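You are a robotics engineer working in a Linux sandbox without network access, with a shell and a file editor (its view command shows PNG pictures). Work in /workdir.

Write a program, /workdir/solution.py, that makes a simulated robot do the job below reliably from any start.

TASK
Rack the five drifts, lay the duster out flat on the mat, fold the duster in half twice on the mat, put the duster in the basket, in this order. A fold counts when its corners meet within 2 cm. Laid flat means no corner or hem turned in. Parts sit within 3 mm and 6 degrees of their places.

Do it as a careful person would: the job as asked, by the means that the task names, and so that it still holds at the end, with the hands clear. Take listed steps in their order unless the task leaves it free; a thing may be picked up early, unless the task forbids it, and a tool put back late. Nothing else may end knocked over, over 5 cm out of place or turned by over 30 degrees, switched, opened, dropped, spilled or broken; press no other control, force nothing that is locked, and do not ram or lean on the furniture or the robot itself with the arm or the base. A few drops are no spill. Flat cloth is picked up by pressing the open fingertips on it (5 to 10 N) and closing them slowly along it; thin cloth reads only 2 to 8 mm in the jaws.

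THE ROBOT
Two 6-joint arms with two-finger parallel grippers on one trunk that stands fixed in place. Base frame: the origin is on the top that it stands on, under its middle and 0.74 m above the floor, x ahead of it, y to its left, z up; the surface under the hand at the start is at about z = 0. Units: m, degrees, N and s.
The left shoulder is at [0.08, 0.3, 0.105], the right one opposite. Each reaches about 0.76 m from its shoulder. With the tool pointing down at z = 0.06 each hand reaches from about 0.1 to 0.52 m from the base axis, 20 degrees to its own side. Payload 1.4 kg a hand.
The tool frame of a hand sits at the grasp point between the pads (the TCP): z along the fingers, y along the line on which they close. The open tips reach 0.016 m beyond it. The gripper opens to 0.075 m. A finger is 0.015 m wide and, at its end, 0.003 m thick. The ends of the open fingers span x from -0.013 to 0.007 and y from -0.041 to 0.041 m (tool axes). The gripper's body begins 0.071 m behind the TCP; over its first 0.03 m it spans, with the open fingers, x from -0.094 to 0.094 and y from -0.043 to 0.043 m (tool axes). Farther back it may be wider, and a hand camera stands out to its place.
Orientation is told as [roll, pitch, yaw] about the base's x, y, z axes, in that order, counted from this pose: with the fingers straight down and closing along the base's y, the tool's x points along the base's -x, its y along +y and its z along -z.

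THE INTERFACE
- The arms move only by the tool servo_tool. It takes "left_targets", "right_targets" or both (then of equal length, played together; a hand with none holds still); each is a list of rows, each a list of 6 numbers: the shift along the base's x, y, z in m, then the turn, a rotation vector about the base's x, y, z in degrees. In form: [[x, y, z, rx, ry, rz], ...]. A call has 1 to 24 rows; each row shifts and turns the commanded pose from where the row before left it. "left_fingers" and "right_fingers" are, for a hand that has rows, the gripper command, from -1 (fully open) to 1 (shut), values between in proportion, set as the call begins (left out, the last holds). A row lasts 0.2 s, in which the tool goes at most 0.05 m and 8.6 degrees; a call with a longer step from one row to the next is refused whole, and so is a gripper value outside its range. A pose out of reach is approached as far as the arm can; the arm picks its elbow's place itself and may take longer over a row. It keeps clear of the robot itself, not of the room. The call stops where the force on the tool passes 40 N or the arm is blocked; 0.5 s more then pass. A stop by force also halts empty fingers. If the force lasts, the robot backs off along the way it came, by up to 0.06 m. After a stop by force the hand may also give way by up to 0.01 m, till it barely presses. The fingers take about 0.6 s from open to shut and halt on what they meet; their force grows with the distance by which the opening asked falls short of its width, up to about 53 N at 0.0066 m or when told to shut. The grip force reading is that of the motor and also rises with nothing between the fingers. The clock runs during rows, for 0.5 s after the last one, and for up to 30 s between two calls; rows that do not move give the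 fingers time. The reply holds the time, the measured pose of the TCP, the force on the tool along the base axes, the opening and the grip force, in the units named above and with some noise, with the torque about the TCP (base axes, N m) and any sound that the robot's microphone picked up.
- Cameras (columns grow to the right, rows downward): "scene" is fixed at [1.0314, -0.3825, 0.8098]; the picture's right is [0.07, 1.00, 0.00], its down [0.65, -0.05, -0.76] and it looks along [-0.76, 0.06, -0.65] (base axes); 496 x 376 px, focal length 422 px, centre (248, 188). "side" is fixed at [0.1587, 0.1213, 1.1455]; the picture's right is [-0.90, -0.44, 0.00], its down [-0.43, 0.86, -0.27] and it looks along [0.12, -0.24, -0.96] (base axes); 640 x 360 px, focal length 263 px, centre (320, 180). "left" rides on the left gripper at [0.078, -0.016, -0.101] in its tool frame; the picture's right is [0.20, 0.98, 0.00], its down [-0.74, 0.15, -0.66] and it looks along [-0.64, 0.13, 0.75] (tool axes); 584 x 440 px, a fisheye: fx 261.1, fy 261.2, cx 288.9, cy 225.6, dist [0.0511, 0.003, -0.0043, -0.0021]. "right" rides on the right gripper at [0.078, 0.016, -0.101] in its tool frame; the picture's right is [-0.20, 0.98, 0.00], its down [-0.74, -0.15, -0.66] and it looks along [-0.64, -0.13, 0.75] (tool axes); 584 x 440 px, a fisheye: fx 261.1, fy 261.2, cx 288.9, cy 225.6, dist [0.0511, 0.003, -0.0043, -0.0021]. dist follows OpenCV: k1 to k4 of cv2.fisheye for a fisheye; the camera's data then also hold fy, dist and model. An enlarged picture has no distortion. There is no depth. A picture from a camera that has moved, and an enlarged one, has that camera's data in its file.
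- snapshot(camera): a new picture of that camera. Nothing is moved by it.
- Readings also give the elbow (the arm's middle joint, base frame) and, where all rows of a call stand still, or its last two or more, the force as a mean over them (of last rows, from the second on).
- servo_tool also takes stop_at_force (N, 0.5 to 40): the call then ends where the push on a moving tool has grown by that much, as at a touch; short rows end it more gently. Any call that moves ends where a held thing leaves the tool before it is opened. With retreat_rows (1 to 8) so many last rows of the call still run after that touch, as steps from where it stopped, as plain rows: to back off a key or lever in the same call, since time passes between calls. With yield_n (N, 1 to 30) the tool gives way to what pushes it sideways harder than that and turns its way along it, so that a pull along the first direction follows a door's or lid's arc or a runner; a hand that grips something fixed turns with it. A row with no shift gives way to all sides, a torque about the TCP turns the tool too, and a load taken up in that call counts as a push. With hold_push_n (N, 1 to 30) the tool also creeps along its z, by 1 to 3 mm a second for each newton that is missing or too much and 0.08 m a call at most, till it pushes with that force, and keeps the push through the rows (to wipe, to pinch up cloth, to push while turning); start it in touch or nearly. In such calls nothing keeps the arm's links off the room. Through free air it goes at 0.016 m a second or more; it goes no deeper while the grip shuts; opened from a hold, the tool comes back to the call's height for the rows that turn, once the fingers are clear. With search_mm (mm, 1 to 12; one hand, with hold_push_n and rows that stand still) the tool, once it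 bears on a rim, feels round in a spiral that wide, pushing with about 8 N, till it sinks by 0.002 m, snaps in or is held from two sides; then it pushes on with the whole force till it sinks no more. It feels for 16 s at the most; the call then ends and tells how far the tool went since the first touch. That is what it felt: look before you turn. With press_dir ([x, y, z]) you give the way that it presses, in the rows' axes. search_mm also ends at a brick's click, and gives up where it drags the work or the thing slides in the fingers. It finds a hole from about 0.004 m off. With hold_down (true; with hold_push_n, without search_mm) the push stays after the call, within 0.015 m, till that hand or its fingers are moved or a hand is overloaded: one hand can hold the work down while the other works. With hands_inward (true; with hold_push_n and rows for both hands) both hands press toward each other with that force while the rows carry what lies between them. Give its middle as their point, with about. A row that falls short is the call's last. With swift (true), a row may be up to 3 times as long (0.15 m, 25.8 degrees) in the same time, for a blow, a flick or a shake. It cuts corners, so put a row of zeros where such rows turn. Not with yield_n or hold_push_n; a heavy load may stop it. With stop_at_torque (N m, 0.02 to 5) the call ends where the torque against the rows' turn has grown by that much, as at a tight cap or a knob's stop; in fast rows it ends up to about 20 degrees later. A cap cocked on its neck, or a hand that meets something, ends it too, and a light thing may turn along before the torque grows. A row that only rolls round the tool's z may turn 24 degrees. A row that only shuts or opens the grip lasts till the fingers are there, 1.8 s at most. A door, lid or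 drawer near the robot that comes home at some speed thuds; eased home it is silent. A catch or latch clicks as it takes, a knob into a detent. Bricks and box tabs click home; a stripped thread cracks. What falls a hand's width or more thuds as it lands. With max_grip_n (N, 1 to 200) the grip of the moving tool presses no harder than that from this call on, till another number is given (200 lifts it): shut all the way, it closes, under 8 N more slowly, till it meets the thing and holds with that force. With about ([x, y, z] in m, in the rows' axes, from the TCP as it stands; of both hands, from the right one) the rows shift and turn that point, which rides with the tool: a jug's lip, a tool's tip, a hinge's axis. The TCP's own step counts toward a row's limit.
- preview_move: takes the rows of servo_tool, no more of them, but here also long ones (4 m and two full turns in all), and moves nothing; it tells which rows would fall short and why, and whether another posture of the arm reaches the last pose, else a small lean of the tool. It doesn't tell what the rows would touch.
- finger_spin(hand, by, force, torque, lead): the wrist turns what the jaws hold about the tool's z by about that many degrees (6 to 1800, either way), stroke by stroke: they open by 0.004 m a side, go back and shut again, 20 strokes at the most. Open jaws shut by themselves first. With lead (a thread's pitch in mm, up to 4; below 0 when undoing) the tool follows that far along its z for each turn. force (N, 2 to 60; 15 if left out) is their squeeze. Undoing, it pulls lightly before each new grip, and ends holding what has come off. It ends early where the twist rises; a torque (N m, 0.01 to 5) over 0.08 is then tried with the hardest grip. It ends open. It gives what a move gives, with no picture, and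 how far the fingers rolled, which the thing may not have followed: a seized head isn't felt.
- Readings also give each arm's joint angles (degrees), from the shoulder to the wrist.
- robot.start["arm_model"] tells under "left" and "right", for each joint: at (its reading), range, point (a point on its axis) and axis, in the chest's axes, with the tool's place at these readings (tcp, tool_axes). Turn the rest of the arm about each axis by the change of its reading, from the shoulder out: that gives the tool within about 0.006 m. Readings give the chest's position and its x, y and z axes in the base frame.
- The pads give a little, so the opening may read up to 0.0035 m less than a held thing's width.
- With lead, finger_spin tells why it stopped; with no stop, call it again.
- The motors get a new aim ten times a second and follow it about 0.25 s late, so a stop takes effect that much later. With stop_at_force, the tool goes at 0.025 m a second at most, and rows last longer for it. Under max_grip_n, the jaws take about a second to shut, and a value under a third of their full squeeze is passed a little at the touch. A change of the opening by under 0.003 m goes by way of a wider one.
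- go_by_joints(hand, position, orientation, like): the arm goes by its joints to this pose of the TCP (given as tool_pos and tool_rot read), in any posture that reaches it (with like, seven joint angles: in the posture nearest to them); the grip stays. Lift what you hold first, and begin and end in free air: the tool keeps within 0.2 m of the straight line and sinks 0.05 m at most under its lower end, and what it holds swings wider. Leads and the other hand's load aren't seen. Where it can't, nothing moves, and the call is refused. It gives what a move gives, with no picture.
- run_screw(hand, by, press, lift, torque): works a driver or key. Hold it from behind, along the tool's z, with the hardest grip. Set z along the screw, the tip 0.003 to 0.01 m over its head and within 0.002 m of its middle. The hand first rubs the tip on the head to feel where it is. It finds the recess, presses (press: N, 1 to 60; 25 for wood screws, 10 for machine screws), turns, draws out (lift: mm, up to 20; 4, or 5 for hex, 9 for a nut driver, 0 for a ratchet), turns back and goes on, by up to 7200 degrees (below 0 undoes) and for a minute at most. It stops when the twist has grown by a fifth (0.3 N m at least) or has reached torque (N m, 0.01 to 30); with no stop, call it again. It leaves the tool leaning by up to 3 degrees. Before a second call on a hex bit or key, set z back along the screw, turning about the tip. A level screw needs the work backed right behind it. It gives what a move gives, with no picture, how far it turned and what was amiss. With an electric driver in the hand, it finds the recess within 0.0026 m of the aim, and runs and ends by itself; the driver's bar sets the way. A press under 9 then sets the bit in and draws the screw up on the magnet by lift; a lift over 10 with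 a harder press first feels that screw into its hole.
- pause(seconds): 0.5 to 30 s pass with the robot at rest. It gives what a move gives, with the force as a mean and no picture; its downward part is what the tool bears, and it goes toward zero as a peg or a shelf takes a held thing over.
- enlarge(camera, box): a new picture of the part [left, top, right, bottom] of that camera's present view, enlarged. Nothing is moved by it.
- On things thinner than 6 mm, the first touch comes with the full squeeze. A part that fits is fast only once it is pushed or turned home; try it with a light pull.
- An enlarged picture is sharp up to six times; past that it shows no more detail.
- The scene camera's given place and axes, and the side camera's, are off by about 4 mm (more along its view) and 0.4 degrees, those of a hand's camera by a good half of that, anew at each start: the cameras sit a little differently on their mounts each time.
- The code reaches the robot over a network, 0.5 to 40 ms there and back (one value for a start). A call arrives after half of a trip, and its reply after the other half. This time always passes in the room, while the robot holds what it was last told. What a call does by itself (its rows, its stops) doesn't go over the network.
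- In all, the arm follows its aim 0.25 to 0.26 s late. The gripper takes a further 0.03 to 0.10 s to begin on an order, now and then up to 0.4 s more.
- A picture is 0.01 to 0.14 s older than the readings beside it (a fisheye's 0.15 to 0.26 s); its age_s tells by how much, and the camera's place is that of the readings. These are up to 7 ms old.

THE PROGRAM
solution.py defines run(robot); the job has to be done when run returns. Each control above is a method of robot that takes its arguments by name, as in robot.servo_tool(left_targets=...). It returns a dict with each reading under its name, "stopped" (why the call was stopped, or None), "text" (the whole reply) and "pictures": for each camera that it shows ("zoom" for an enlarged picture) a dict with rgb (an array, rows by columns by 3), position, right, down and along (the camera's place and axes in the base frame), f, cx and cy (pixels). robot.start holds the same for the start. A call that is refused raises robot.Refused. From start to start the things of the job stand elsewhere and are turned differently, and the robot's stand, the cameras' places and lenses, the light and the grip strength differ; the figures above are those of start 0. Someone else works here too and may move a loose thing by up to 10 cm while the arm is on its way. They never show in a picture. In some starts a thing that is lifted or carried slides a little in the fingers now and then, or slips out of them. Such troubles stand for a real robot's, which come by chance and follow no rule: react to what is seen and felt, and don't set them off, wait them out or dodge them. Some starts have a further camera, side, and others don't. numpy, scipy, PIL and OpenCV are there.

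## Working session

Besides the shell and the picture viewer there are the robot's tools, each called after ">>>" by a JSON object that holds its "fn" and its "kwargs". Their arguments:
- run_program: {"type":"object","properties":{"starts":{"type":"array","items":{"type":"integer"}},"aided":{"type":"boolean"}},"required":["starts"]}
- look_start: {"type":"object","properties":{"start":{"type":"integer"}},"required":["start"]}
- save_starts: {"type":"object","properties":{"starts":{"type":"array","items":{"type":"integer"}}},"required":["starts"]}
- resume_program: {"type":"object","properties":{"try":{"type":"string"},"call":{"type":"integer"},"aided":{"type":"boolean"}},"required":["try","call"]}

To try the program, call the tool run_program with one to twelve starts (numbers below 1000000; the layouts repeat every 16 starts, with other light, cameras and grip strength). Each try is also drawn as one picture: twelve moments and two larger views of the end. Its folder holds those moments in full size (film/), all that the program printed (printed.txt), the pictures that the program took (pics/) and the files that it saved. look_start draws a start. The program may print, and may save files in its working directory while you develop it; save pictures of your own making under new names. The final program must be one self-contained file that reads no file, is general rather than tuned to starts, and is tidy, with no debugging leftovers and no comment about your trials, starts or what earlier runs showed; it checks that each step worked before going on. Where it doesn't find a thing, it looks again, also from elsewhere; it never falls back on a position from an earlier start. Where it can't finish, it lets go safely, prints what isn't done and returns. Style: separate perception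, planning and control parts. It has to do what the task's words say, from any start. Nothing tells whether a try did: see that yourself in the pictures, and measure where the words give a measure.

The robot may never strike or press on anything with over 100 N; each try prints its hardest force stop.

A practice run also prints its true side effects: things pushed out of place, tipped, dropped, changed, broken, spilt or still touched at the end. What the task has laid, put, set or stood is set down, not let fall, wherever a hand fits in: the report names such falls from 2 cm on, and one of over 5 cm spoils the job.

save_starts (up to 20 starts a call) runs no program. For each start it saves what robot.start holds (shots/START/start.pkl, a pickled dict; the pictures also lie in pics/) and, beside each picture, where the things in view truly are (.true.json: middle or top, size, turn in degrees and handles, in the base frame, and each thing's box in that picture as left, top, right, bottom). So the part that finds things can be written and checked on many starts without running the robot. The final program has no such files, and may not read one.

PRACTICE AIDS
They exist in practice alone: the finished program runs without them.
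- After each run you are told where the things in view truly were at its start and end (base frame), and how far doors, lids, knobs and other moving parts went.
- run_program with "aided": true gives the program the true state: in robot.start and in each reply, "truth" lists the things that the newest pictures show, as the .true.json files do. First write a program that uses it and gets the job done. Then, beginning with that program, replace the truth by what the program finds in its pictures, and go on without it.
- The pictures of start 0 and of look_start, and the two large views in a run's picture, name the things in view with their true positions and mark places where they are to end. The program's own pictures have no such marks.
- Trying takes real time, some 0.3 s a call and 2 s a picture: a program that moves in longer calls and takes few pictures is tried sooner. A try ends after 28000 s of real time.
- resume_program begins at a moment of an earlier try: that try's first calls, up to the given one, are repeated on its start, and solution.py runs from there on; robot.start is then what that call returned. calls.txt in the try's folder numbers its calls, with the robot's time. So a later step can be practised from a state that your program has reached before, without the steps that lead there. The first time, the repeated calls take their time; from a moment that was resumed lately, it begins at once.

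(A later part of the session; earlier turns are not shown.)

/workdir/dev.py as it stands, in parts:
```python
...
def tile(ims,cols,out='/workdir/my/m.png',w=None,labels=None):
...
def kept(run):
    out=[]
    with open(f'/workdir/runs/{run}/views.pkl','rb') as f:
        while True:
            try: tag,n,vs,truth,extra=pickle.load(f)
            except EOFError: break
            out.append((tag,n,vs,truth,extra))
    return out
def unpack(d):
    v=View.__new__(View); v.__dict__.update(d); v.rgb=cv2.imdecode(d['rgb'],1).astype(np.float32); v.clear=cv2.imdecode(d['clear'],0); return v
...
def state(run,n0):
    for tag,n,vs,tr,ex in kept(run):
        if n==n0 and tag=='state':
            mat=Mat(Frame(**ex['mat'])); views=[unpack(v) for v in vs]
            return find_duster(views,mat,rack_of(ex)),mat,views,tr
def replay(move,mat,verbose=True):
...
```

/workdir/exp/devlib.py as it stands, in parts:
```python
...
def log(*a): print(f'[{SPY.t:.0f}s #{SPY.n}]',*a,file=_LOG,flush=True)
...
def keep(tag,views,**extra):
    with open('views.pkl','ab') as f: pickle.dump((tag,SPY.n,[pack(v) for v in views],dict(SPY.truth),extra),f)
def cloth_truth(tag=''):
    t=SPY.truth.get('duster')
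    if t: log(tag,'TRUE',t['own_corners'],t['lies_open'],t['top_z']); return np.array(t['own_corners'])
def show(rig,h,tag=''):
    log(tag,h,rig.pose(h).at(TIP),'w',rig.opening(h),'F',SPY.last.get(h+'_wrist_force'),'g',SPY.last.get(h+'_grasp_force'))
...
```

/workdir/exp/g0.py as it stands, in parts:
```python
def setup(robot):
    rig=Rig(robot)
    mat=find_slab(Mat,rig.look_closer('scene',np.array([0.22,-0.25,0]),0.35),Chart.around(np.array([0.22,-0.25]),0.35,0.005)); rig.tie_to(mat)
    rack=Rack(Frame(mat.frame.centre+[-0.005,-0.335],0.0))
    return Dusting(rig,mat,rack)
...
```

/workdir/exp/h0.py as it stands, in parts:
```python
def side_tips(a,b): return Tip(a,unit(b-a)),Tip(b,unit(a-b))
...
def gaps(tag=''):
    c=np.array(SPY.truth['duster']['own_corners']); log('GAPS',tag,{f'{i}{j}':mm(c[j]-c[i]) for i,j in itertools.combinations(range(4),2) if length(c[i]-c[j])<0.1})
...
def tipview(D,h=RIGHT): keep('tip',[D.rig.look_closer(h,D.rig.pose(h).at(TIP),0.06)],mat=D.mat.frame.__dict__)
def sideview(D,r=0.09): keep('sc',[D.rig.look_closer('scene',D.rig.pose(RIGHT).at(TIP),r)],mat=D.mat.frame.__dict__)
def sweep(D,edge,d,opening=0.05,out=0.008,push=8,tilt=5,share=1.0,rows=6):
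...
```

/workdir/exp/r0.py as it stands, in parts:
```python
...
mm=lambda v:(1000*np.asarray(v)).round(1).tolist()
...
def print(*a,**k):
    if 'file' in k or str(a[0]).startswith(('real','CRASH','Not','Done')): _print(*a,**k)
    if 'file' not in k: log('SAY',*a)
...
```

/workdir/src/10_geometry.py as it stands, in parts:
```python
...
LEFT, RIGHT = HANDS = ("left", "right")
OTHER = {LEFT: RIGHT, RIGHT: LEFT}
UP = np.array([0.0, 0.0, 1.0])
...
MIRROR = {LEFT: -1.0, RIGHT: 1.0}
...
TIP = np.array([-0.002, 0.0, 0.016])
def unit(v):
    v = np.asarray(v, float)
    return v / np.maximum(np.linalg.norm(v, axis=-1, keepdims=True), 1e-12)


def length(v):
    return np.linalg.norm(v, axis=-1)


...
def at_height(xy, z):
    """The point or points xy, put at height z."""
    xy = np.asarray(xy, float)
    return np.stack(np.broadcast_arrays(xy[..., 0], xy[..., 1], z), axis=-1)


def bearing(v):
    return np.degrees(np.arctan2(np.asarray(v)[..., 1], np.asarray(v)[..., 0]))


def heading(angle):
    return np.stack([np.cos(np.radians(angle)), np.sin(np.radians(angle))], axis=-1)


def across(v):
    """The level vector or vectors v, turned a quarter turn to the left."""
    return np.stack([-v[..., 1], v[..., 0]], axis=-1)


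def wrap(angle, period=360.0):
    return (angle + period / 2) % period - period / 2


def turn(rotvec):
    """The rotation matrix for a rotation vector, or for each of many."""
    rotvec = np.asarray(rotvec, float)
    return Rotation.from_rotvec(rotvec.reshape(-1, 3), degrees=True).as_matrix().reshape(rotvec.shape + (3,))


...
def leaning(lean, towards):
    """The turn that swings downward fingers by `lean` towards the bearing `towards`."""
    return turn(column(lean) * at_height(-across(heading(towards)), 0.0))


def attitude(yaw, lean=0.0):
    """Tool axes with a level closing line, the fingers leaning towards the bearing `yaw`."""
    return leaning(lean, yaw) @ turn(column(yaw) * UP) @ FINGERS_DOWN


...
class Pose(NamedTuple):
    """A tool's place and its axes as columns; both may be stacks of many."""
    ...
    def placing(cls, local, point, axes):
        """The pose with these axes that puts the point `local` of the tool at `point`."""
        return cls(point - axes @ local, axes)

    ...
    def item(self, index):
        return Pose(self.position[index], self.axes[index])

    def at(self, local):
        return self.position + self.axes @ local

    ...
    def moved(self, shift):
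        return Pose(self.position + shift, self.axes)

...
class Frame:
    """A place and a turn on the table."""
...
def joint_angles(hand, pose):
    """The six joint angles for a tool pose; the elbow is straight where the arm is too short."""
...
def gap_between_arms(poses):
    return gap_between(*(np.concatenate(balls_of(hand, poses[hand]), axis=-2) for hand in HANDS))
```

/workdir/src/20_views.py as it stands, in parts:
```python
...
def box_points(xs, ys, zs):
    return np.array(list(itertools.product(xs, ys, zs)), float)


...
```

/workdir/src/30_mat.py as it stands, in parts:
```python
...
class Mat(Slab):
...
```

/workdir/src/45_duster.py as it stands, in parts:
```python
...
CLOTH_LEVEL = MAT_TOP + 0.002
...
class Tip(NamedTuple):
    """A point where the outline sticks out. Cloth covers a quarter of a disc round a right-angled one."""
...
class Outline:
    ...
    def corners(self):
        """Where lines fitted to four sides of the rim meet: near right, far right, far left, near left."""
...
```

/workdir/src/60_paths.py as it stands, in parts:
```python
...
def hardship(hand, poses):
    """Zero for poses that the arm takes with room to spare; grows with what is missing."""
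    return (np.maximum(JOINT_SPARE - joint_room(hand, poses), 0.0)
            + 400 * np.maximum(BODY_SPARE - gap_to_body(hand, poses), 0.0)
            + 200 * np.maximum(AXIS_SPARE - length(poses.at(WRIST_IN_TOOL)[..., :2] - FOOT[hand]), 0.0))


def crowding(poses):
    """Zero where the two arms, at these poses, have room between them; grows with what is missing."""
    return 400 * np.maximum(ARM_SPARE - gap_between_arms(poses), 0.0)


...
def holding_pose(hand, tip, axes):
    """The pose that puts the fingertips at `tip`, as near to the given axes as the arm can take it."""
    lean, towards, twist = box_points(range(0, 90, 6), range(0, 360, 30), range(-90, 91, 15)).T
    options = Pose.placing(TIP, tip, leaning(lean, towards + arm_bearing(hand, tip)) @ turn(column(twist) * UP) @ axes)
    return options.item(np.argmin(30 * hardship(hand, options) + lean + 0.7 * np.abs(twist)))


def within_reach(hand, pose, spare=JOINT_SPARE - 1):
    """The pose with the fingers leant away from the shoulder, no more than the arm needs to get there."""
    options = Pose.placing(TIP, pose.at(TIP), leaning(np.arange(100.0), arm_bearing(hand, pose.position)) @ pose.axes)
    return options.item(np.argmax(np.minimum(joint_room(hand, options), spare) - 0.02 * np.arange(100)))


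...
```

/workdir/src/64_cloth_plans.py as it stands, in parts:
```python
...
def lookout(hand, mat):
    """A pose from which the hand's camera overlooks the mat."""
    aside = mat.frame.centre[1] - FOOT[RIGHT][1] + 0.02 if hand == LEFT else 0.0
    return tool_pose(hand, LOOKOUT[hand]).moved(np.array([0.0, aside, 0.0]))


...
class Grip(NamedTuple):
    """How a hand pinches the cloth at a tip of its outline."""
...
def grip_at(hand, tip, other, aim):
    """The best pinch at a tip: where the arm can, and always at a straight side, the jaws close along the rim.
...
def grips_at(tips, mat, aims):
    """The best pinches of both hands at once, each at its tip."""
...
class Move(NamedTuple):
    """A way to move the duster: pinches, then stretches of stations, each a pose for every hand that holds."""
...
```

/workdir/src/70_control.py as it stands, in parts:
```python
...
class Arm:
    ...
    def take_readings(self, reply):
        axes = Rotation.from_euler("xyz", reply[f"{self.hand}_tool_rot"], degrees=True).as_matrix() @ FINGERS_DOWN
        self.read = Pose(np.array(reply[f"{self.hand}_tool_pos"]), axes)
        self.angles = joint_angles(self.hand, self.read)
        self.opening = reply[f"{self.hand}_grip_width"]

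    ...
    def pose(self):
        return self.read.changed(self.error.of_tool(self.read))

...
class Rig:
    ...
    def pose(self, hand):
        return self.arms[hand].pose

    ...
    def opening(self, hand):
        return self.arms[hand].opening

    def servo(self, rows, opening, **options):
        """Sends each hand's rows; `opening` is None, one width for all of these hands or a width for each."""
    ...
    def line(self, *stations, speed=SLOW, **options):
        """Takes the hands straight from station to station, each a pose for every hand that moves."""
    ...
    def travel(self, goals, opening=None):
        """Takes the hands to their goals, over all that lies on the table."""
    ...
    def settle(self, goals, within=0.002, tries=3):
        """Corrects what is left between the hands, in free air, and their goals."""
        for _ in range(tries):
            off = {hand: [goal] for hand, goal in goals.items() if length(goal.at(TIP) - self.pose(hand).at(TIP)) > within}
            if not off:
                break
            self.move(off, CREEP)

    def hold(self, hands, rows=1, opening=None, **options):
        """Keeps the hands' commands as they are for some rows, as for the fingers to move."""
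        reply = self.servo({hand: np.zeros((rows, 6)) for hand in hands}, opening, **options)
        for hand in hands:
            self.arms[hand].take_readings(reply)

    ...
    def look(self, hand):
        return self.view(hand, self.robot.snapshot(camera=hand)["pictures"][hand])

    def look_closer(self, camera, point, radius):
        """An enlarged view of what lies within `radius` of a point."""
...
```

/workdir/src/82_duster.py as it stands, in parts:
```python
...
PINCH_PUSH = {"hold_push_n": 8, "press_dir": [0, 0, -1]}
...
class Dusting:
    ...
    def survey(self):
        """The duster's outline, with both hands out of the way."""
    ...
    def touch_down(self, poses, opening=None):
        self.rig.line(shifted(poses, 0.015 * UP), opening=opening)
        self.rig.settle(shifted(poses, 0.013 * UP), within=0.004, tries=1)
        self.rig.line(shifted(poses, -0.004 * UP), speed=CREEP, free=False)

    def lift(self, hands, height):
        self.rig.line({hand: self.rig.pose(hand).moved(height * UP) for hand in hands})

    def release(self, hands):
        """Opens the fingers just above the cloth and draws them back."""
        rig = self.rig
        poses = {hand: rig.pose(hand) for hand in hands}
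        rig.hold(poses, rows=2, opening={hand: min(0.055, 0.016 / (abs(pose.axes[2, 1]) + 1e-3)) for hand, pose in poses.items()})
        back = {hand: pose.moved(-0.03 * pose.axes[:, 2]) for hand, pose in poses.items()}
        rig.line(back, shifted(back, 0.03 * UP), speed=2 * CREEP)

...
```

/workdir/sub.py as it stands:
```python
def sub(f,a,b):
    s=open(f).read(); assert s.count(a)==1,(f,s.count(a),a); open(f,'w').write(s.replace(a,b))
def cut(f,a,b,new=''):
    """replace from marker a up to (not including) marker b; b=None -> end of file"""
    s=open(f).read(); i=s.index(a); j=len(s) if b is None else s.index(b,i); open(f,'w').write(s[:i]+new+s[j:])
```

View /workdir/my/m.png

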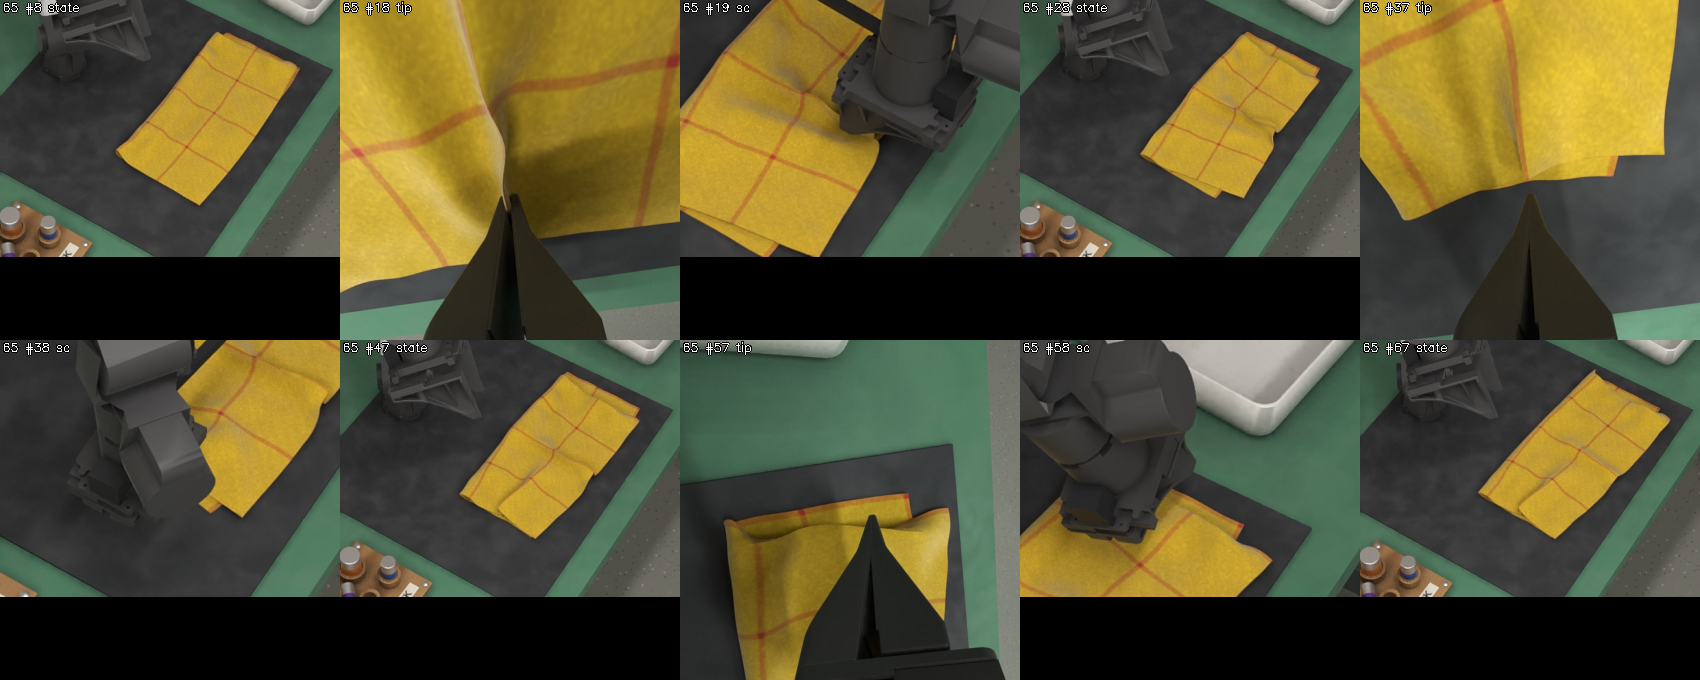

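```bash
cd /workdir
python3 - <<'E'
from sub import *
sub('src/82_duster.py','''        self.rig.line({hand: self.rig.pose(hand).moved(height * UP) for hand in hands})
''','''        goals = {hand: self.rig.pose(hand).moved(height * UP) for hand in hands}
        self.rig.line(goals)
        self.rig.settle(goals, within=0.012, tries=2)
''')
E
cat > exp/h3.py <<'E'
def sweep_at(hand,tip,other,aim,opening=0.05,out=0.01):
    off,lean,_=box_points((-90,90),range(-20,51,3),(0,)).T
    yaw=bearing(tip.inward)+off
    options=Pose.placing(TIP,at_height(tip.point+(opening/2-out)*tip.inward,CLOTH_LEVEL+0.0001*np.abs(lean)),leaning(5.0,bearing(tip.inward))@attitude(yaw,lean))
    cost=30*(hardship(hand,options)+hardship(hand,options.moved(0.03*UP))+crowding({hand:options,OTHER[hand]:other}))+0.7*np.abs(lean)+0.3*np.abs(wrap(yaw-aim))
    b=cost.argmin(); return Grip(tip,options.item(b),opening,cost[b])
def tipped(h,g,xy,z,tilt,swivel=0.0,roll=0.0,tail=0.0):
    return holding_pose(h,at_height(xy,z),leaning(roll,tail)@turn(swivel*UP)@leaning(tilt,bearing(g.tip.inward))@g.pose.axes)
def plan2(c,mat,end=(0.26,-0.23),line=105):
    r,l=side_tips((c[0]+c[3])/2,(c[1]+c[2])/2)
    gl=sweep_at(LEFT,l,lookout(RIGHT,mat),-60); aside=tipped(LEFT,gl,gl.spot,0.025,35)
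    gr=sweep_at(RIGHT,r,aside,-60); G={LEFT:gl,RIGHT:gr}
    sw=line-bearing(r.inward); span=length(l.point-r.point)-0.055; mid=(l.point+r.point)/2; tail=line-90; top=np.array(end)+0.19*heading(tail)
    def st(c,z,k=1.0,roll=0.0): return {h:tipped(h,g,c-MIRROR[h]*span/2*heading(line-(1-k)*sw),z,40 if h==LEFT else min(40,80*k),k*sw,roll*(h==RIGHT),tail) for h,g in G.items()}
    up=[st(mid+k*(top-mid),z,s) for k,z,s in ((0.15,0.1,0.1),(0.6,0.17,0.5),(1,0.175,1))]
    down=[st(top-b*heading(tail),z,1,ro) for b,z,ro in ((0.02,0.15,5),(0.09,0.12,15),(0.16,0.055,25),(0.19,0.02,25))]
    return Move('fold2',G,[up,down]),aside
E
python3 - <<'E'
from dev import *
def after(*a): return lambda f:f
exec(open('exp/h0.py').read());exec(open('exp/h3.py').read())
o,mat,views,tr=state('026_start65',8)
m,aside=plan2(o.corners(),mat)
for h,g in m.grips.items(): print(h,g.spot,g.yaw,g.cost,joint_angles(h,g.pose),np.degrees(np.arccos(-g.pose.axes[2,2])))
print(joint_angles(LEFT,aside),gap_between_arms({LEFT:aside,RIGHT:m.grips[RIGHT].pose}))
m.grips[LEFT]=m.grips[LEFT]._replace(pose=aside.moved(-0.03*UP))
replay(m,mat)
E
```

```text
left [ 0.3613 -0.2435] -91.45836462636883 41.63750938791065 [ 54.303   59.3018  47.9794  34.9206  61.1369 -24.9619] 46.21017515124445
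right [ 0.2377 -0.2404] -91.45836462636883 10.137509387910653 [  7.5214 -22.3573 146.5417  51.0322  91.7673  98.9496] 5.098770457699737
[47.9831 61.0897 52.5732 21.254  41.6442  7.7143] 0.07565357895297672
l [ 0.36 -0.24  0.04] [48 58 53 23 43 11] b0.183 r [ 0.25 -0.24  0.05] [  7 -25 138  61  92  96] b0.050 gap 0.082
l [ 0.37 -0.23  0.06] [47 56 54 24 43 14] b0.184 r [ 0.26 -0.24  0.07] [  6 -25 134  62  91  92] b0.064 gap 0.077
l [ 0.37 -0.23  0.08] [47 54 53 26 44 17] b0.184 r [ 0.26 -0.24  0.08] [  5 -25 131  63  91  89] b0.075 gap 0.072
l [ 0.37 -0.22  0.1 ] [46 52 53 29 45 20] b0.185 r [ 0.27 -0.24  0.1 ] [  5 -25 127  64  90  86] b0.087 gap 0.066
l [ 0.38 -0.21  0.12] [45 45 62 23 50 26] b0.185 r [ 0.29 -0.24  0.12] [ -2 -24 126  60  81  70] b0.103 gap 0.064
l [ 0.39 -0.2   0.14] [44 40 68 19 54 30] b0.187 r [ 0.32 -0.24  0.13] [ -8 -21 123  56  71  56] b0.124 gap 0.065
l [ 0.4  -0.18  0.15] [43 35 73 17 59 35] b0.188 r [ 0.34 -0.24  0.15] [-13 -16 119  54  60  44] b0.109 gap 0.069
l [ 0.42 -0.17  0.17] [43 30 76 17 64 38] b0.190 r [ 0.36 -0.24  0.17] [-16 -10 113  55  50  31] b0.095 gap 0.077
l [ 0.42 -0.16  0.17] [45 25 85 11 78 47] b0.183 r [ 0.38 -0.24  0.17] [-14  -1 104  58  48  26] b0.099 gap 0.068
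l [ 0.42 -0.15  0.17] [48 21 89  9 92 55] b0.174 r [ 0.41 -0.24  0.17] [-12   8  94  62  47  21] b0.100 gap 0.065
l [ 0.43 -0.14  0.17] [ 52  20  90  10 107  64] b0.161 r [ 0.43 -0.23  0.17] [-10  18  81  69  46  15] b0.095 gap 0.067
l [ 0.43 -0.13  0.18] [ 55  21  87  16 121  74] b0.148 r [ 0.46 -0.23  0.18] [-9 29 66 78 45  9] b0.077 gap 0.074

l [ 0.42 -0.13  0.17] [ 56  21  90  14 121  74] b0.145 r [ 0.45 -0.23  0.17] [-9 28 68 78 44  2] b0.080 gap 0.075
l [ 0.42 -0.14  0.16] [ 57  21  92  12 121  75] b0.143 r [ 0.44 -0.23  0.16] [-9 28 71 78 43 -5] b0.083 gap 0.075
l [ 0.41 -0.14  0.15] [ 57  21  94  10 122  75] b0.140 r [ 0.44 -0.23  0.15] [-10  27  73  77  43 -12] b0.089 gap 0.076
l [ 0.39 -0.14  0.14] [ 60  20  98   9 123  77] b0.130 r [ 0.41 -0.24  0.14] [-11  24  80  77  42 -21] b0.093 gap 0.076
l [ 0.37 -0.15  0.13] [ 63  19 101   8 125  78] b0.117 r [ 0.39 -0.25  0.13] [-12  21  86  77  42 -31] b0.096 gap 0.077
l [ 0.34 -0.16  0.12] [ 66  19 103   6 127  80] b0.105 r [ 0.37 -0.25  0.12] [-13  18  92  78  42 -40] b0.099 gap 0.077
l [ 0.32 -0.16  0.1 ] [ 69  20 107   3 128  82] b0.091 r [ 0.35 -0.26  0.1 ] [-16  14 102  73  41 -44] b0.093 gap 0.061
l [ 0.3  -0.17  0.08] [ 72  21 110  -1 130  84] b0.078 r [ 0.32 -0.26  0.08] [-18  11 111  70  41 -48] b0.076 gap 0.048
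l [ 0.28 -0.17  0.05] [ 75  23 113  -5 131  85] b0.065 r [ 0.3  -0.27  0.05] [-21  10 119  66  41 -53] b0.058 gap 0.039
l [ 0.27 -0.18  0.04] [ 76  24 115  -8 130  85] b0.060 r [ 0.29 -0.27  0.04] [-23  10 122  65  41 -55] b0.052 gap 0.038
l [ 0.26 -0.18  0.03] [ 77  25 117 -11 129  84] b0.056 r [ 0.28 -0.28  0.03] [-24  10 125  63  42 -57] b0.048 gap 0.038
l [ 0.25 -0.18  0.02] [ 78  26 118 -14 128  84] b0.053 r [ 0.27 -0.28  0.02] [-25  10 128  61  42 -59] b0.046 gap 0.038
```

```bash
cd /workdir && cat >> exp/h3.py <<'E'
def do_sweep(D,h,g,rows=6):
    rig=D.rig; d=g.tip.inward
    rig.travel({h:within_reach(h,g.pose.moved(0.045*UP))},opening=g.opening); rig.look(h)
    D.touch_down({h:g.pose},g.opening); rig.hold([h],rows=5,**PINCH_PUSH)
    tl=lambda:log('   tilt',round(float(np.degrees(np.arcsin(-rig.pose(h).axes[2,1]*np.sign(rig.pose(h).axes[:2,1]@d)*-1))),1),'inset',mm((rig.pose(h).at(TIP)[:2]-g.tip.point)@np.array([d,across(d)]).T),'w',rig.opening(h))
    tl()
    r=rig.servo({h:[[*(d*g.opening/2/rows),0,0,0,0]]*rows},0.0,**PINCH_PUSH); rig.arms[h].take_readings(r); tl(); tipview(D,h)
def closeup(D,r=0.16):
    p=D.rig.pose(RIGHT).at(TIP)*[1,1,0.5]
    for c in D.rig.fixed: keep('sc',[D.rig.look_closer(c,p+[0.02,0.04,0],r)],mat=D.mat.frame.__dict__)
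    cloth_truth()
E
cat > exp/h2.py <<'E'
def main(robot):
    D=setup(robot); rig=D.rig
    o=D.survey(); m,aside=plan2(o.corners(),D.mat)
    do_sweep(D,LEFT,m.grips[LEFT]); D.lift([LEFT],0.015); rig.line({LEFT:aside}); rig.settle({LEFT:aside},0.004); closeup(D)
    do_sweep(D,RIGHT,m.grips[RIGHT]); D.lift([RIGHT],0.02); closeup(D)
    rig.line(*m.stretches[0],speed=0.14); closeup(D)
    rig.line(*m.stretches[1][:2],speed=0.14); closeup(D)
    rig.line(*m.stretches[1][2:],speed=0.14); closeup(D)
    D.release(HANDS); D.survey(); gaps()
E
./mk r0 f1 g0 h0 h3 h2
```

```text
(no output)
```

>>> {"fn": "resume_program", "kwargs": {"try": "021_start65", "call": 448, "aided": true}}

```text
start 65: the program ran to its end; ended at 638 s after 54 calls; force stops 0; side effects: none; picture: runs/027_start65/film.png
truly, at the start (base frame, m): red bearing drift middle [0.152, -0.767, 0.025], turned -18.0 degrees; purple bearing drift middle [0.293, -0.684, 0.025], turned -36.0 degrees; blue bearing drift middle [0.386, -0.652, 0.025], turned -118.0 degrees; green bearing drift middle [0.416, -0.795, 0.025], turned 64.0 degrees; orange bearing drift middle [0.275, -0.807, 0.025], turned 154.0 degrees; duster middle [0.312, -0.309, 0.023], its own corners [[0.254, -0.363, 0.004], [0.213, -0.281, 0.007], [0.404, -0.32, 0.004], [0.34, -0.403, 0.004]], 23% lying open; mat top [0.22, -0.3, 0.003], turned 90.0 degrees; cloth basket top [0.254, 0.107, 0.004], turned 85.0 degrees; basket middle [0.254, 0.107, 0.02], turned 85.0 degrees
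truly, at the end (base frame, m): red bearing drift middle [0.227, -0.683, 0.033], turned -66.0 degrees; purple bearing drift middle [0.202, -0.651, 0.017], turned 43.0 degrees; blue bearing drift middle [0.227, -0.587, 0.033], turned -128.0 degrees; green bearing drift middle [0.175, -0.663, 0.033], turned 9.0 degrees; orange bearing drift middle [0.175, -0.607, 0.033], turned 152.0 degrees; duster middle [0.343, -0.253, 0.016], its own corners [[0.377, -0.22, 0.009], [0.318, -0.134, 0.007], [0.407, -0.146, 0.004], [0.442, -0.319, 0.001]], 33% lying open; mat top [0.22, -0.3, 0.003], turned 90.0 degrees; cloth basket top [0.254, 0.107, 0.004], turned 85.0 degrees; basket middle [0.254, 0.107, 0.02], turned 85.0 degrees
real 162 cpu 4
```

```bash
cd /workdir && ./show 5 360
```

```text
027_start65
[583s #8] STATE TRUE [[0.384, -0.105, 0.007], [0.377, -0.103, 0.006], [0.381, -0.418, 0.008], [0.368, -0.408, 0.005]] 0.49 0.024
[594s #14]   press {'left': ([363.7, -245.5, 16.7], 7.3)}
[594s #14]    tilt 3.8 inset [12.6, 1.9] w 0.0495
[596s #15]    tilt 1.5 inset [19.8, 14.2] w 0.002
[604s #24]  TRUE [[0.385, -0.105, 0.007], [0.405, -0.124, 0.004], [0.401, -0.407, 0.006], [0.369, -0.408, 0.004]] 0.49 0.026
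[612s #29]   press {'right': ([233.0, -240.1, 10.4], 7.5)}
[612s #29]    tilt 3.8 inset [10.1, 0.1] w 0.0498
[614s #30]    tilt 1.7 inset [17.6, 0.8] w 0.002
[618s #37]  TRUE [[0.384, -0.105, 0.008], [0.402, -0.122, 0.004], [0.4, -0.405, 0.007], [0.369, -0.408, 0.004]] 0.48 0.038
[623s #40]  TRUE [[0.377, -0.222, 0.007], [0.392, -0.133, 0.045], [0.469, -0.152, 0.013], [0.437, -0.326, 0.001]] 0.21 0.181
[625s #43]  TRUE [[0.377, -0.222, 0.004], [0.314, -0.144, 0.005], [0.431, -0.147, 0.001], [0.432, -0.326, 0.001]] 0.23 0.125
[628s #46]  TRUE [[0.377, -0.221, 0.009], [0.317, -0.134, 0.007], [0.407, -0.144, 0.004], [0.441, -0.32, 0.001]] 0.32 0.045
[638s #54] STATE TRUE [[0.377, -0.22, 0.009], [0.318, -0.134, 0.007], [0.407, -0.146, 0.004], [0.442, -0.319, 0.001]] 0.33 0.043
[638s #54] GAPS  {'02': [30.0, 74.0, -5.0], '12': [89.0, -12.0, -3.0]}
```

View /workdir/my/m.png

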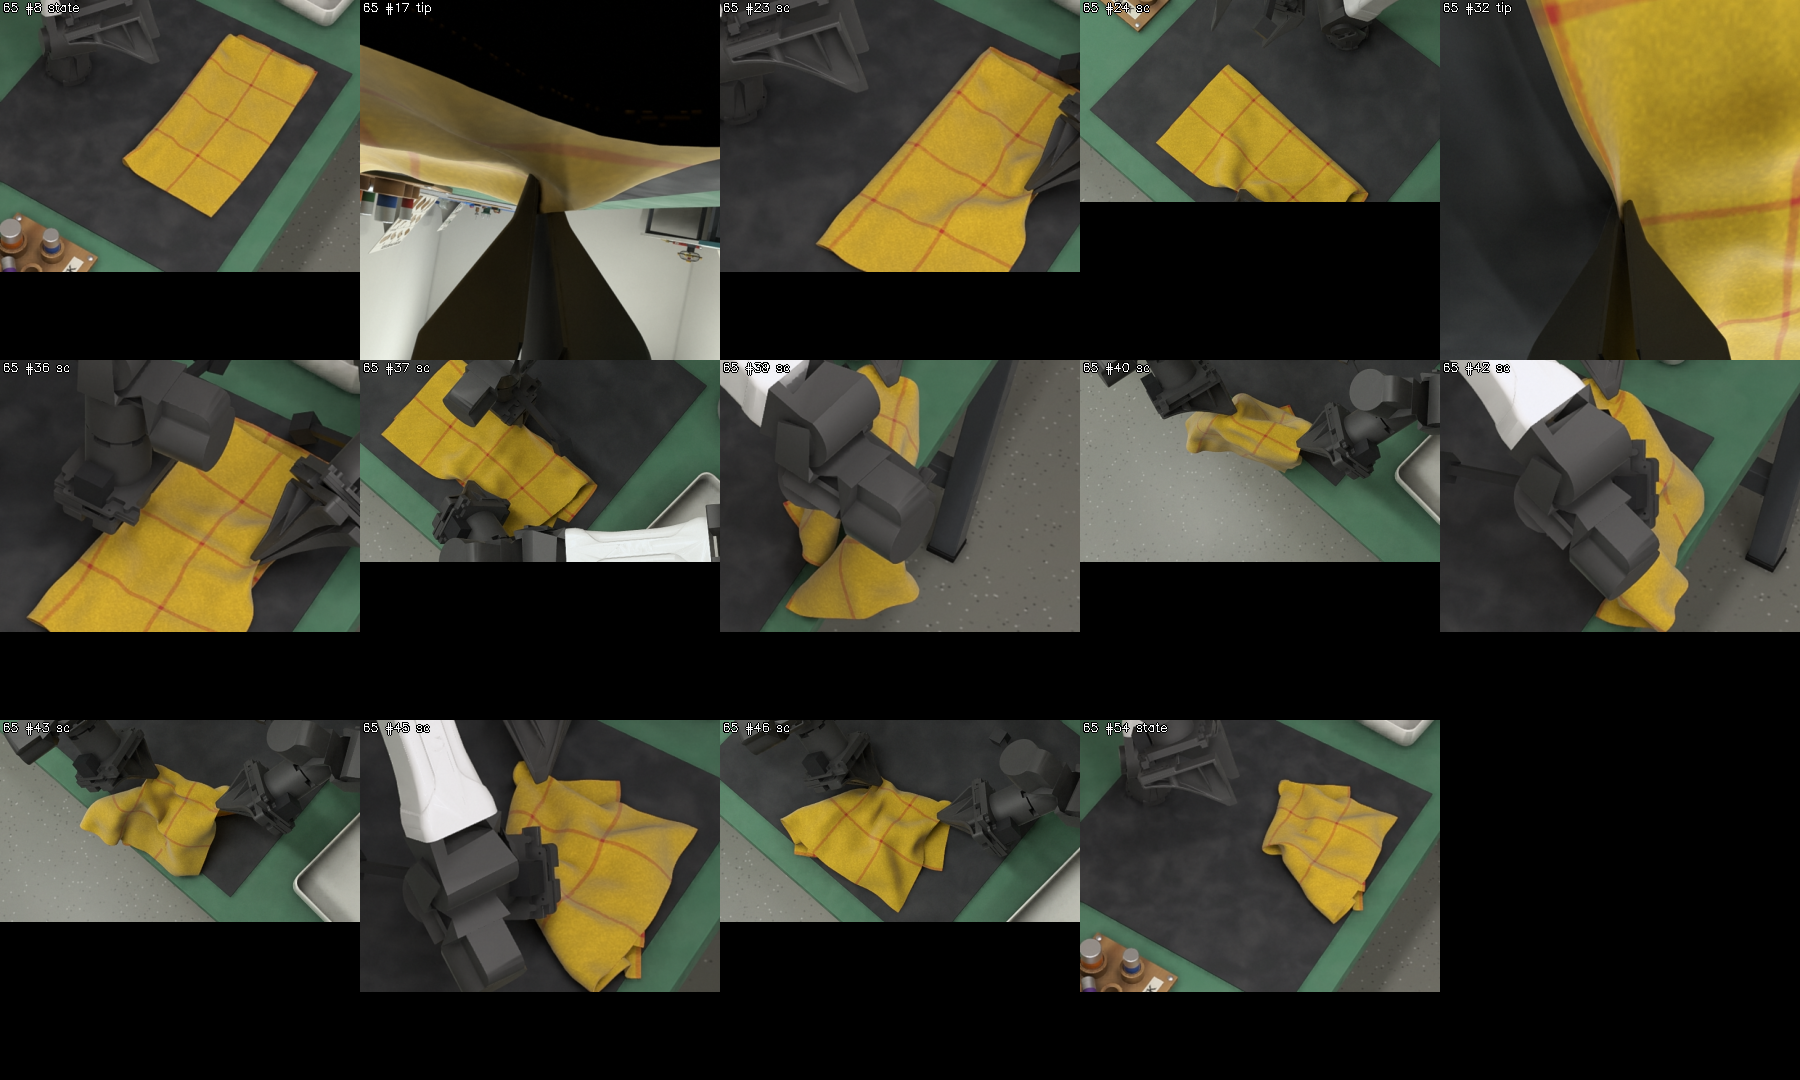

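```bash
cd /workdir
python3 - <<'E'
from dev import *
K={n:unpack(vs[0]).rgb for tag,n,vs,tr,ex in kept('025_start65')}
def crop(i,a,b,c,d): return cv2.resize(i[b:d,a:c],(560,int(560*(d-b)/(c-a))),interpolation=cv2.INTER_CUBIC)
tile([crop(K[19],100,110,380,320),crop(K[21],130,70,420,320),crop(K[25],100,90,380,340)],3)
E
```

```text
(no output)
```

View /workdir/my/m.png

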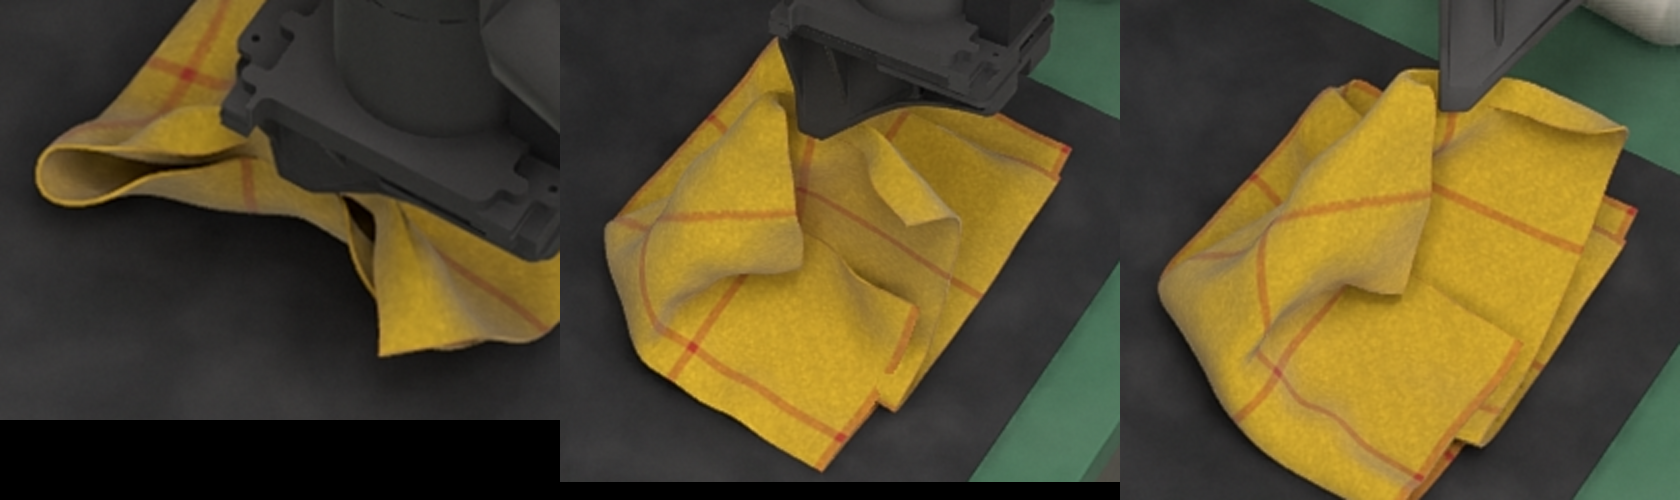

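```bash
cd /workdir && cat > exp/h2.py <<'E'
def main(robot):
    D=setup(robot); rig=D.rig
    o=D.survey(); c=o.corners(); a,b=0.42*c[0]+0.58*c[1],0.42*c[3]+0.58*c[2]
    sweep(D,a,unit(b-a),opening=0.074,tilt=6,out=0.009,share=1.35,rows=5)
    d=unit(b-a); L=length(b-a); yaw=wrap(bearing(d)-90,180)
    st=lambda s,z,k:{RIGHT:holding_pose(RIGHT,at_height(a+s*d,z),leaning(k,bearing(-d))@attitude(yaw))}
    rig.line(st(0.3*L,0.075,-15),st(0.5*L,0.1,10),speed=0.14); tipview(D); sideview(D,0.13); cloth_truth(); show(rig,RIGHT)
    rig.line(st(0.7*L,0.085,45),speed=0.14); sideview(D,0.13); cloth_truth()
    rig.line(st(L-0.068,0.055,52),st(L-0.06,0.025,52),speed=0.14); tipview(D); sideview(D,0.13); cloth_truth()
    D.release([RIGHT]); o=D.survey(); gaps()
E
./mk r0 f1 g0 h0 h2
```

```text
(no output)
```

>>> {"fn": "resume_program", "kwargs": {"try": "021_start65", "call": 448, "aided": true}}

```text
start 65: the program ran to its end; ended at 616 s after 37 calls; force stops 0; side effects: none; picture: runs/028_start65/film.png
truly, at the start (base frame, m): red bearing drift middle [0.152, -0.767, 0.025], turned -18.0 degrees; purple bearing drift middle [0.293, -0.684, 0.025], turned -36.0 degrees; blue bearing drift middle [0.386, -0.652, 0.025], turned -118.0 degrees; green bearing drift middle [0.416, -0.795, 0.025], turned 64.0 degrees; orange bearing drift middle [0.275, -0.807, 0.025], turned 154.0 degrees; duster middle [0.312, -0.309, 0.023], its own corners [[0.254, -0.363, 0.004], [0.213, -0.281, 0.007], [0.404, -0.32, 0.004], [0.34, -0.403, 0.004]], 23% lying open; mat top [0.22, -0.3, 0.003], turned 90.0 degrees; cloth basket top [0.254, 0.107, 0.004], turned 85.0 degrees; basket middle [0.254, 0.107, 0.02], turned 85.0 degrees
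truly, at the end (base frame, m): red bearing drift middle [0.227, -0.683, 0.033], turned -66.0 degrees; purple bearing drift middle [0.202, -0.651, 0.017], turned 43.0 degrees; blue bearing drift middle [0.227, -0.587, 0.033], turned -128.0 degrees; green bearing drift middle [0.175, -0.663, 0.033], turned 9.0 degrees; orange bearing drift middle [0.175, -0.607, 0.033], turned 152.0 degrees; duster middle [0.316, -0.216, 0.01], its own corners [[0.383, -0.106, 0.007], [0.387, -0.125, 0.005], [0.378, -0.146, 0.041], [0.375, -0.346, 0.02]], 32% lying open; mat top [0.22, -0.3, 0.003], turned 90.0 degrees; cloth basket top [0.254, 0.107, 0.004], turned 85.0 degrees; basket middle [0.254, 0.107, 0.02], turned 85.0 degrees
real 62 cpu 3
```

```bash
cd /workdir && ./show 5 360
```

```text
028_start65
[583s #8] STATE TRUE [[0.384, -0.105, 0.007], [0.377, -0.103, 0.006], [0.381, -0.418, 0.008], [0.368, -0.408, 0.005]] 0.49 0.024
[595s #14]   press {'right': ([309.6, -371.1, 12.3], 11.7)}
[595s #14]    tilt 6.1 inset 27.9 w 0.0745
[596s #15]    tilt 0.2 inset 47.1 w 0.0027
[600s #19]    tilt 1.2 inset 59.4 w 0.0027
[600s #20]  TRUE [[0.383, -0.106, 0.007], [0.391, -0.132, 0.005], [0.351, -0.39, 0.046], [0.358, -0.383, 0.014]] 0.44 0.068
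[602s #24]  TRUE [[0.383, -0.106, 0.007], [0.391, -0.132, 0.005], [0.378, -0.282, 0.096], [0.357, -0.382, 0.015]] 0.38 0.115
[602s #24]  right [ 0.313 -0.24   0.104] w 0.0027 F [-2.0, -2.4, -1.8] g 6.4
[604s #26]  TRUE [[0.383, -0.106, 0.007], [0.391, -0.132, 0.005], [0.382, -0.183, 0.086], [0.357, -0.372, 0.02]] 0.35 0.096
[607s #30]  TRUE [[0.383, -0.106, 0.007], [0.391, -0.131, 0.005], [0.381, -0.182, 0.027], [0.374, -0.347, 0.022]] 0.32 0.043
[616s #37] STATE TRUE [[0.383, -0.106, 0.007], [0.387, -0.125, 0.005], [0.378, -0.146, 0.041], [0.375, -0.346, 0.02]] 0.32 0.041
[616s #37] GAPS  {'01': [4.0, -19.0, -2.0], '02': [-5.0, -40.0, 34.0], '12': [-9.0, -21.0, 36.0]}
```

View /workdir/my/m.png

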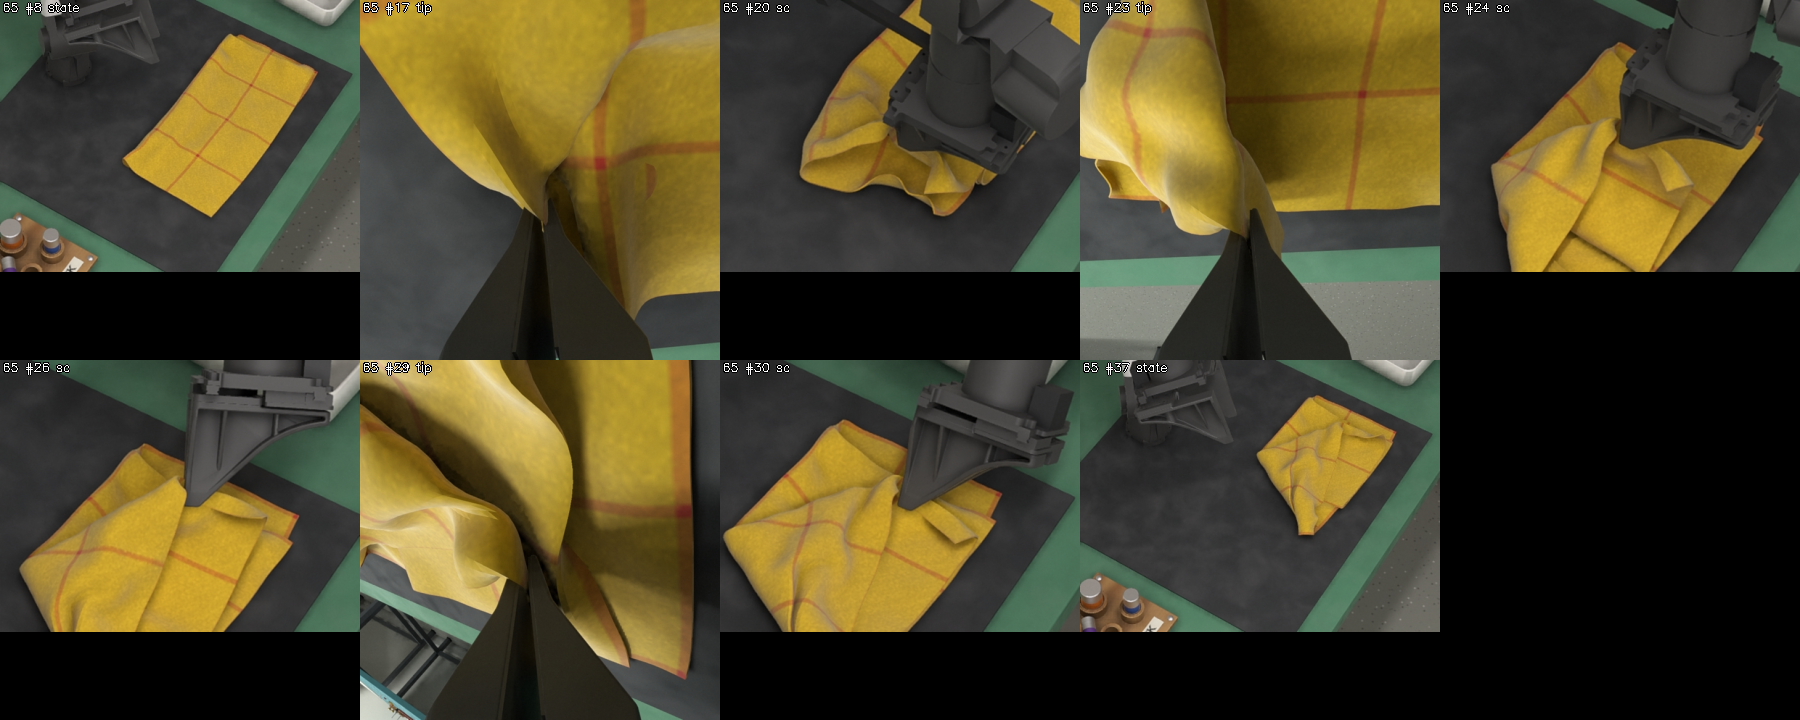

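```bash
cd /workdir
python3 - <<'E'
from dev import *
o,mat,views,tr=state('026_start65',8)
mat=Mat(Frame(np.array([0.22,-0.3]),0.0))
def place(th):
    e=np.abs(Frame(np.zeros(2),th).corners([0.155,0.31])).max(axis=0); return Frame(np.array([0.43,-0.075])-e,th)
for th in (-45,-30,-20,-10,0,15,30):
    c=place(th).corners([0.155,0.31])
    tips={LEFT:Tip(c[3],heading(th-45),0.25),RIGHT:Tip(c[2],heading(th-135),0.25)}
    G=grips_at(tips,mat,{LEFT:th-45,RIGHT:th+45})
    print(th,c[0],c[3],c[2],{h:(round(g.yaw-th),round(float(np.degrees(np.arcsin(g.pose.axes[:2,2]@heading(g.yaw))))),round(g.cost)) for h,g in G.items()},round(float(gap_between_arms({h:g.pose for h,g in G.items()})),3))
    gr=grip_at(RIGHT,tips[RIGHT]._replace(cover=0.5),lookout(LEFT,mat).moved(UP),th+45); gl=grip_at(LEFT,tips[LEFT],gr.pose,th-45)
    print('    strict',round(gr.yaw-th),round(gr.cost),round(gl.yaw-th),round(float(np.degrees(np.arcsin(gl.pose.axes[:2,2]@heading(gl.yaw))))),round(gl.cost),round(float(gap_between_arms({LEFT:gl.pose,RIGHT:gr.pose})),3))
E
```

```text
-45 [ 0.1012 -0.2942] [ 0.3204 -0.075 ] [ 0.43   -0.1846] {'right': (45, 0, 2), 'left': (-45, 40, 166)} 0.027
    strict 45 2 -45 40 166 0.027
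-30 [ 0.1408 -0.3435] [ 0.2958 -0.075 ] [ 0.43   -0.1525] {'right': (45, 0, 1), 'left': (-45, 40, 164)} 0.027
    strict 45 1 -45 40 164 0.027
-20 [ 0.1783 -0.3663] [ 0.2843 -0.075 ] [ 0.43  -0.128] {'right': (45, 0, 0), 'left': (-45, 40, 163)} 0.027
    strict 45 0 -45 40 163 0.027
-10 [ 0.2235 -0.3803] [ 0.2774 -0.075 ] [ 0.43   -0.1019] {'right': (45, 0, 1), 'left': (-45, 40, 163)} 0.027
    strict 45 1 -45 40 163 0.027
0 [ 0.275 -0.385] [ 0.275 -0.075] [ 0.43  -0.075] {'right': (45, 0, 1), 'left': (-45, 40, 164)} 0.027
    strict 45 1 -45 40 164 0.027
15 [ 0.2803 -0.4146] [ 0.2    -0.1151] [ 0.3498 -0.075 ] {'right': (45, 0, 2), 'left': (-65, 40, 292)} 0.018
    strict 45 2 -65 40 292 0.018
30 [ 0.2958 -0.421 ] [ 0.1408 -0.1525] [ 0.275 -0.075] {'right': (45, 0, 3), 'left': (-45, 25, 524)} -0.004
    strict 45 3 -45 25 524 -0.004
```

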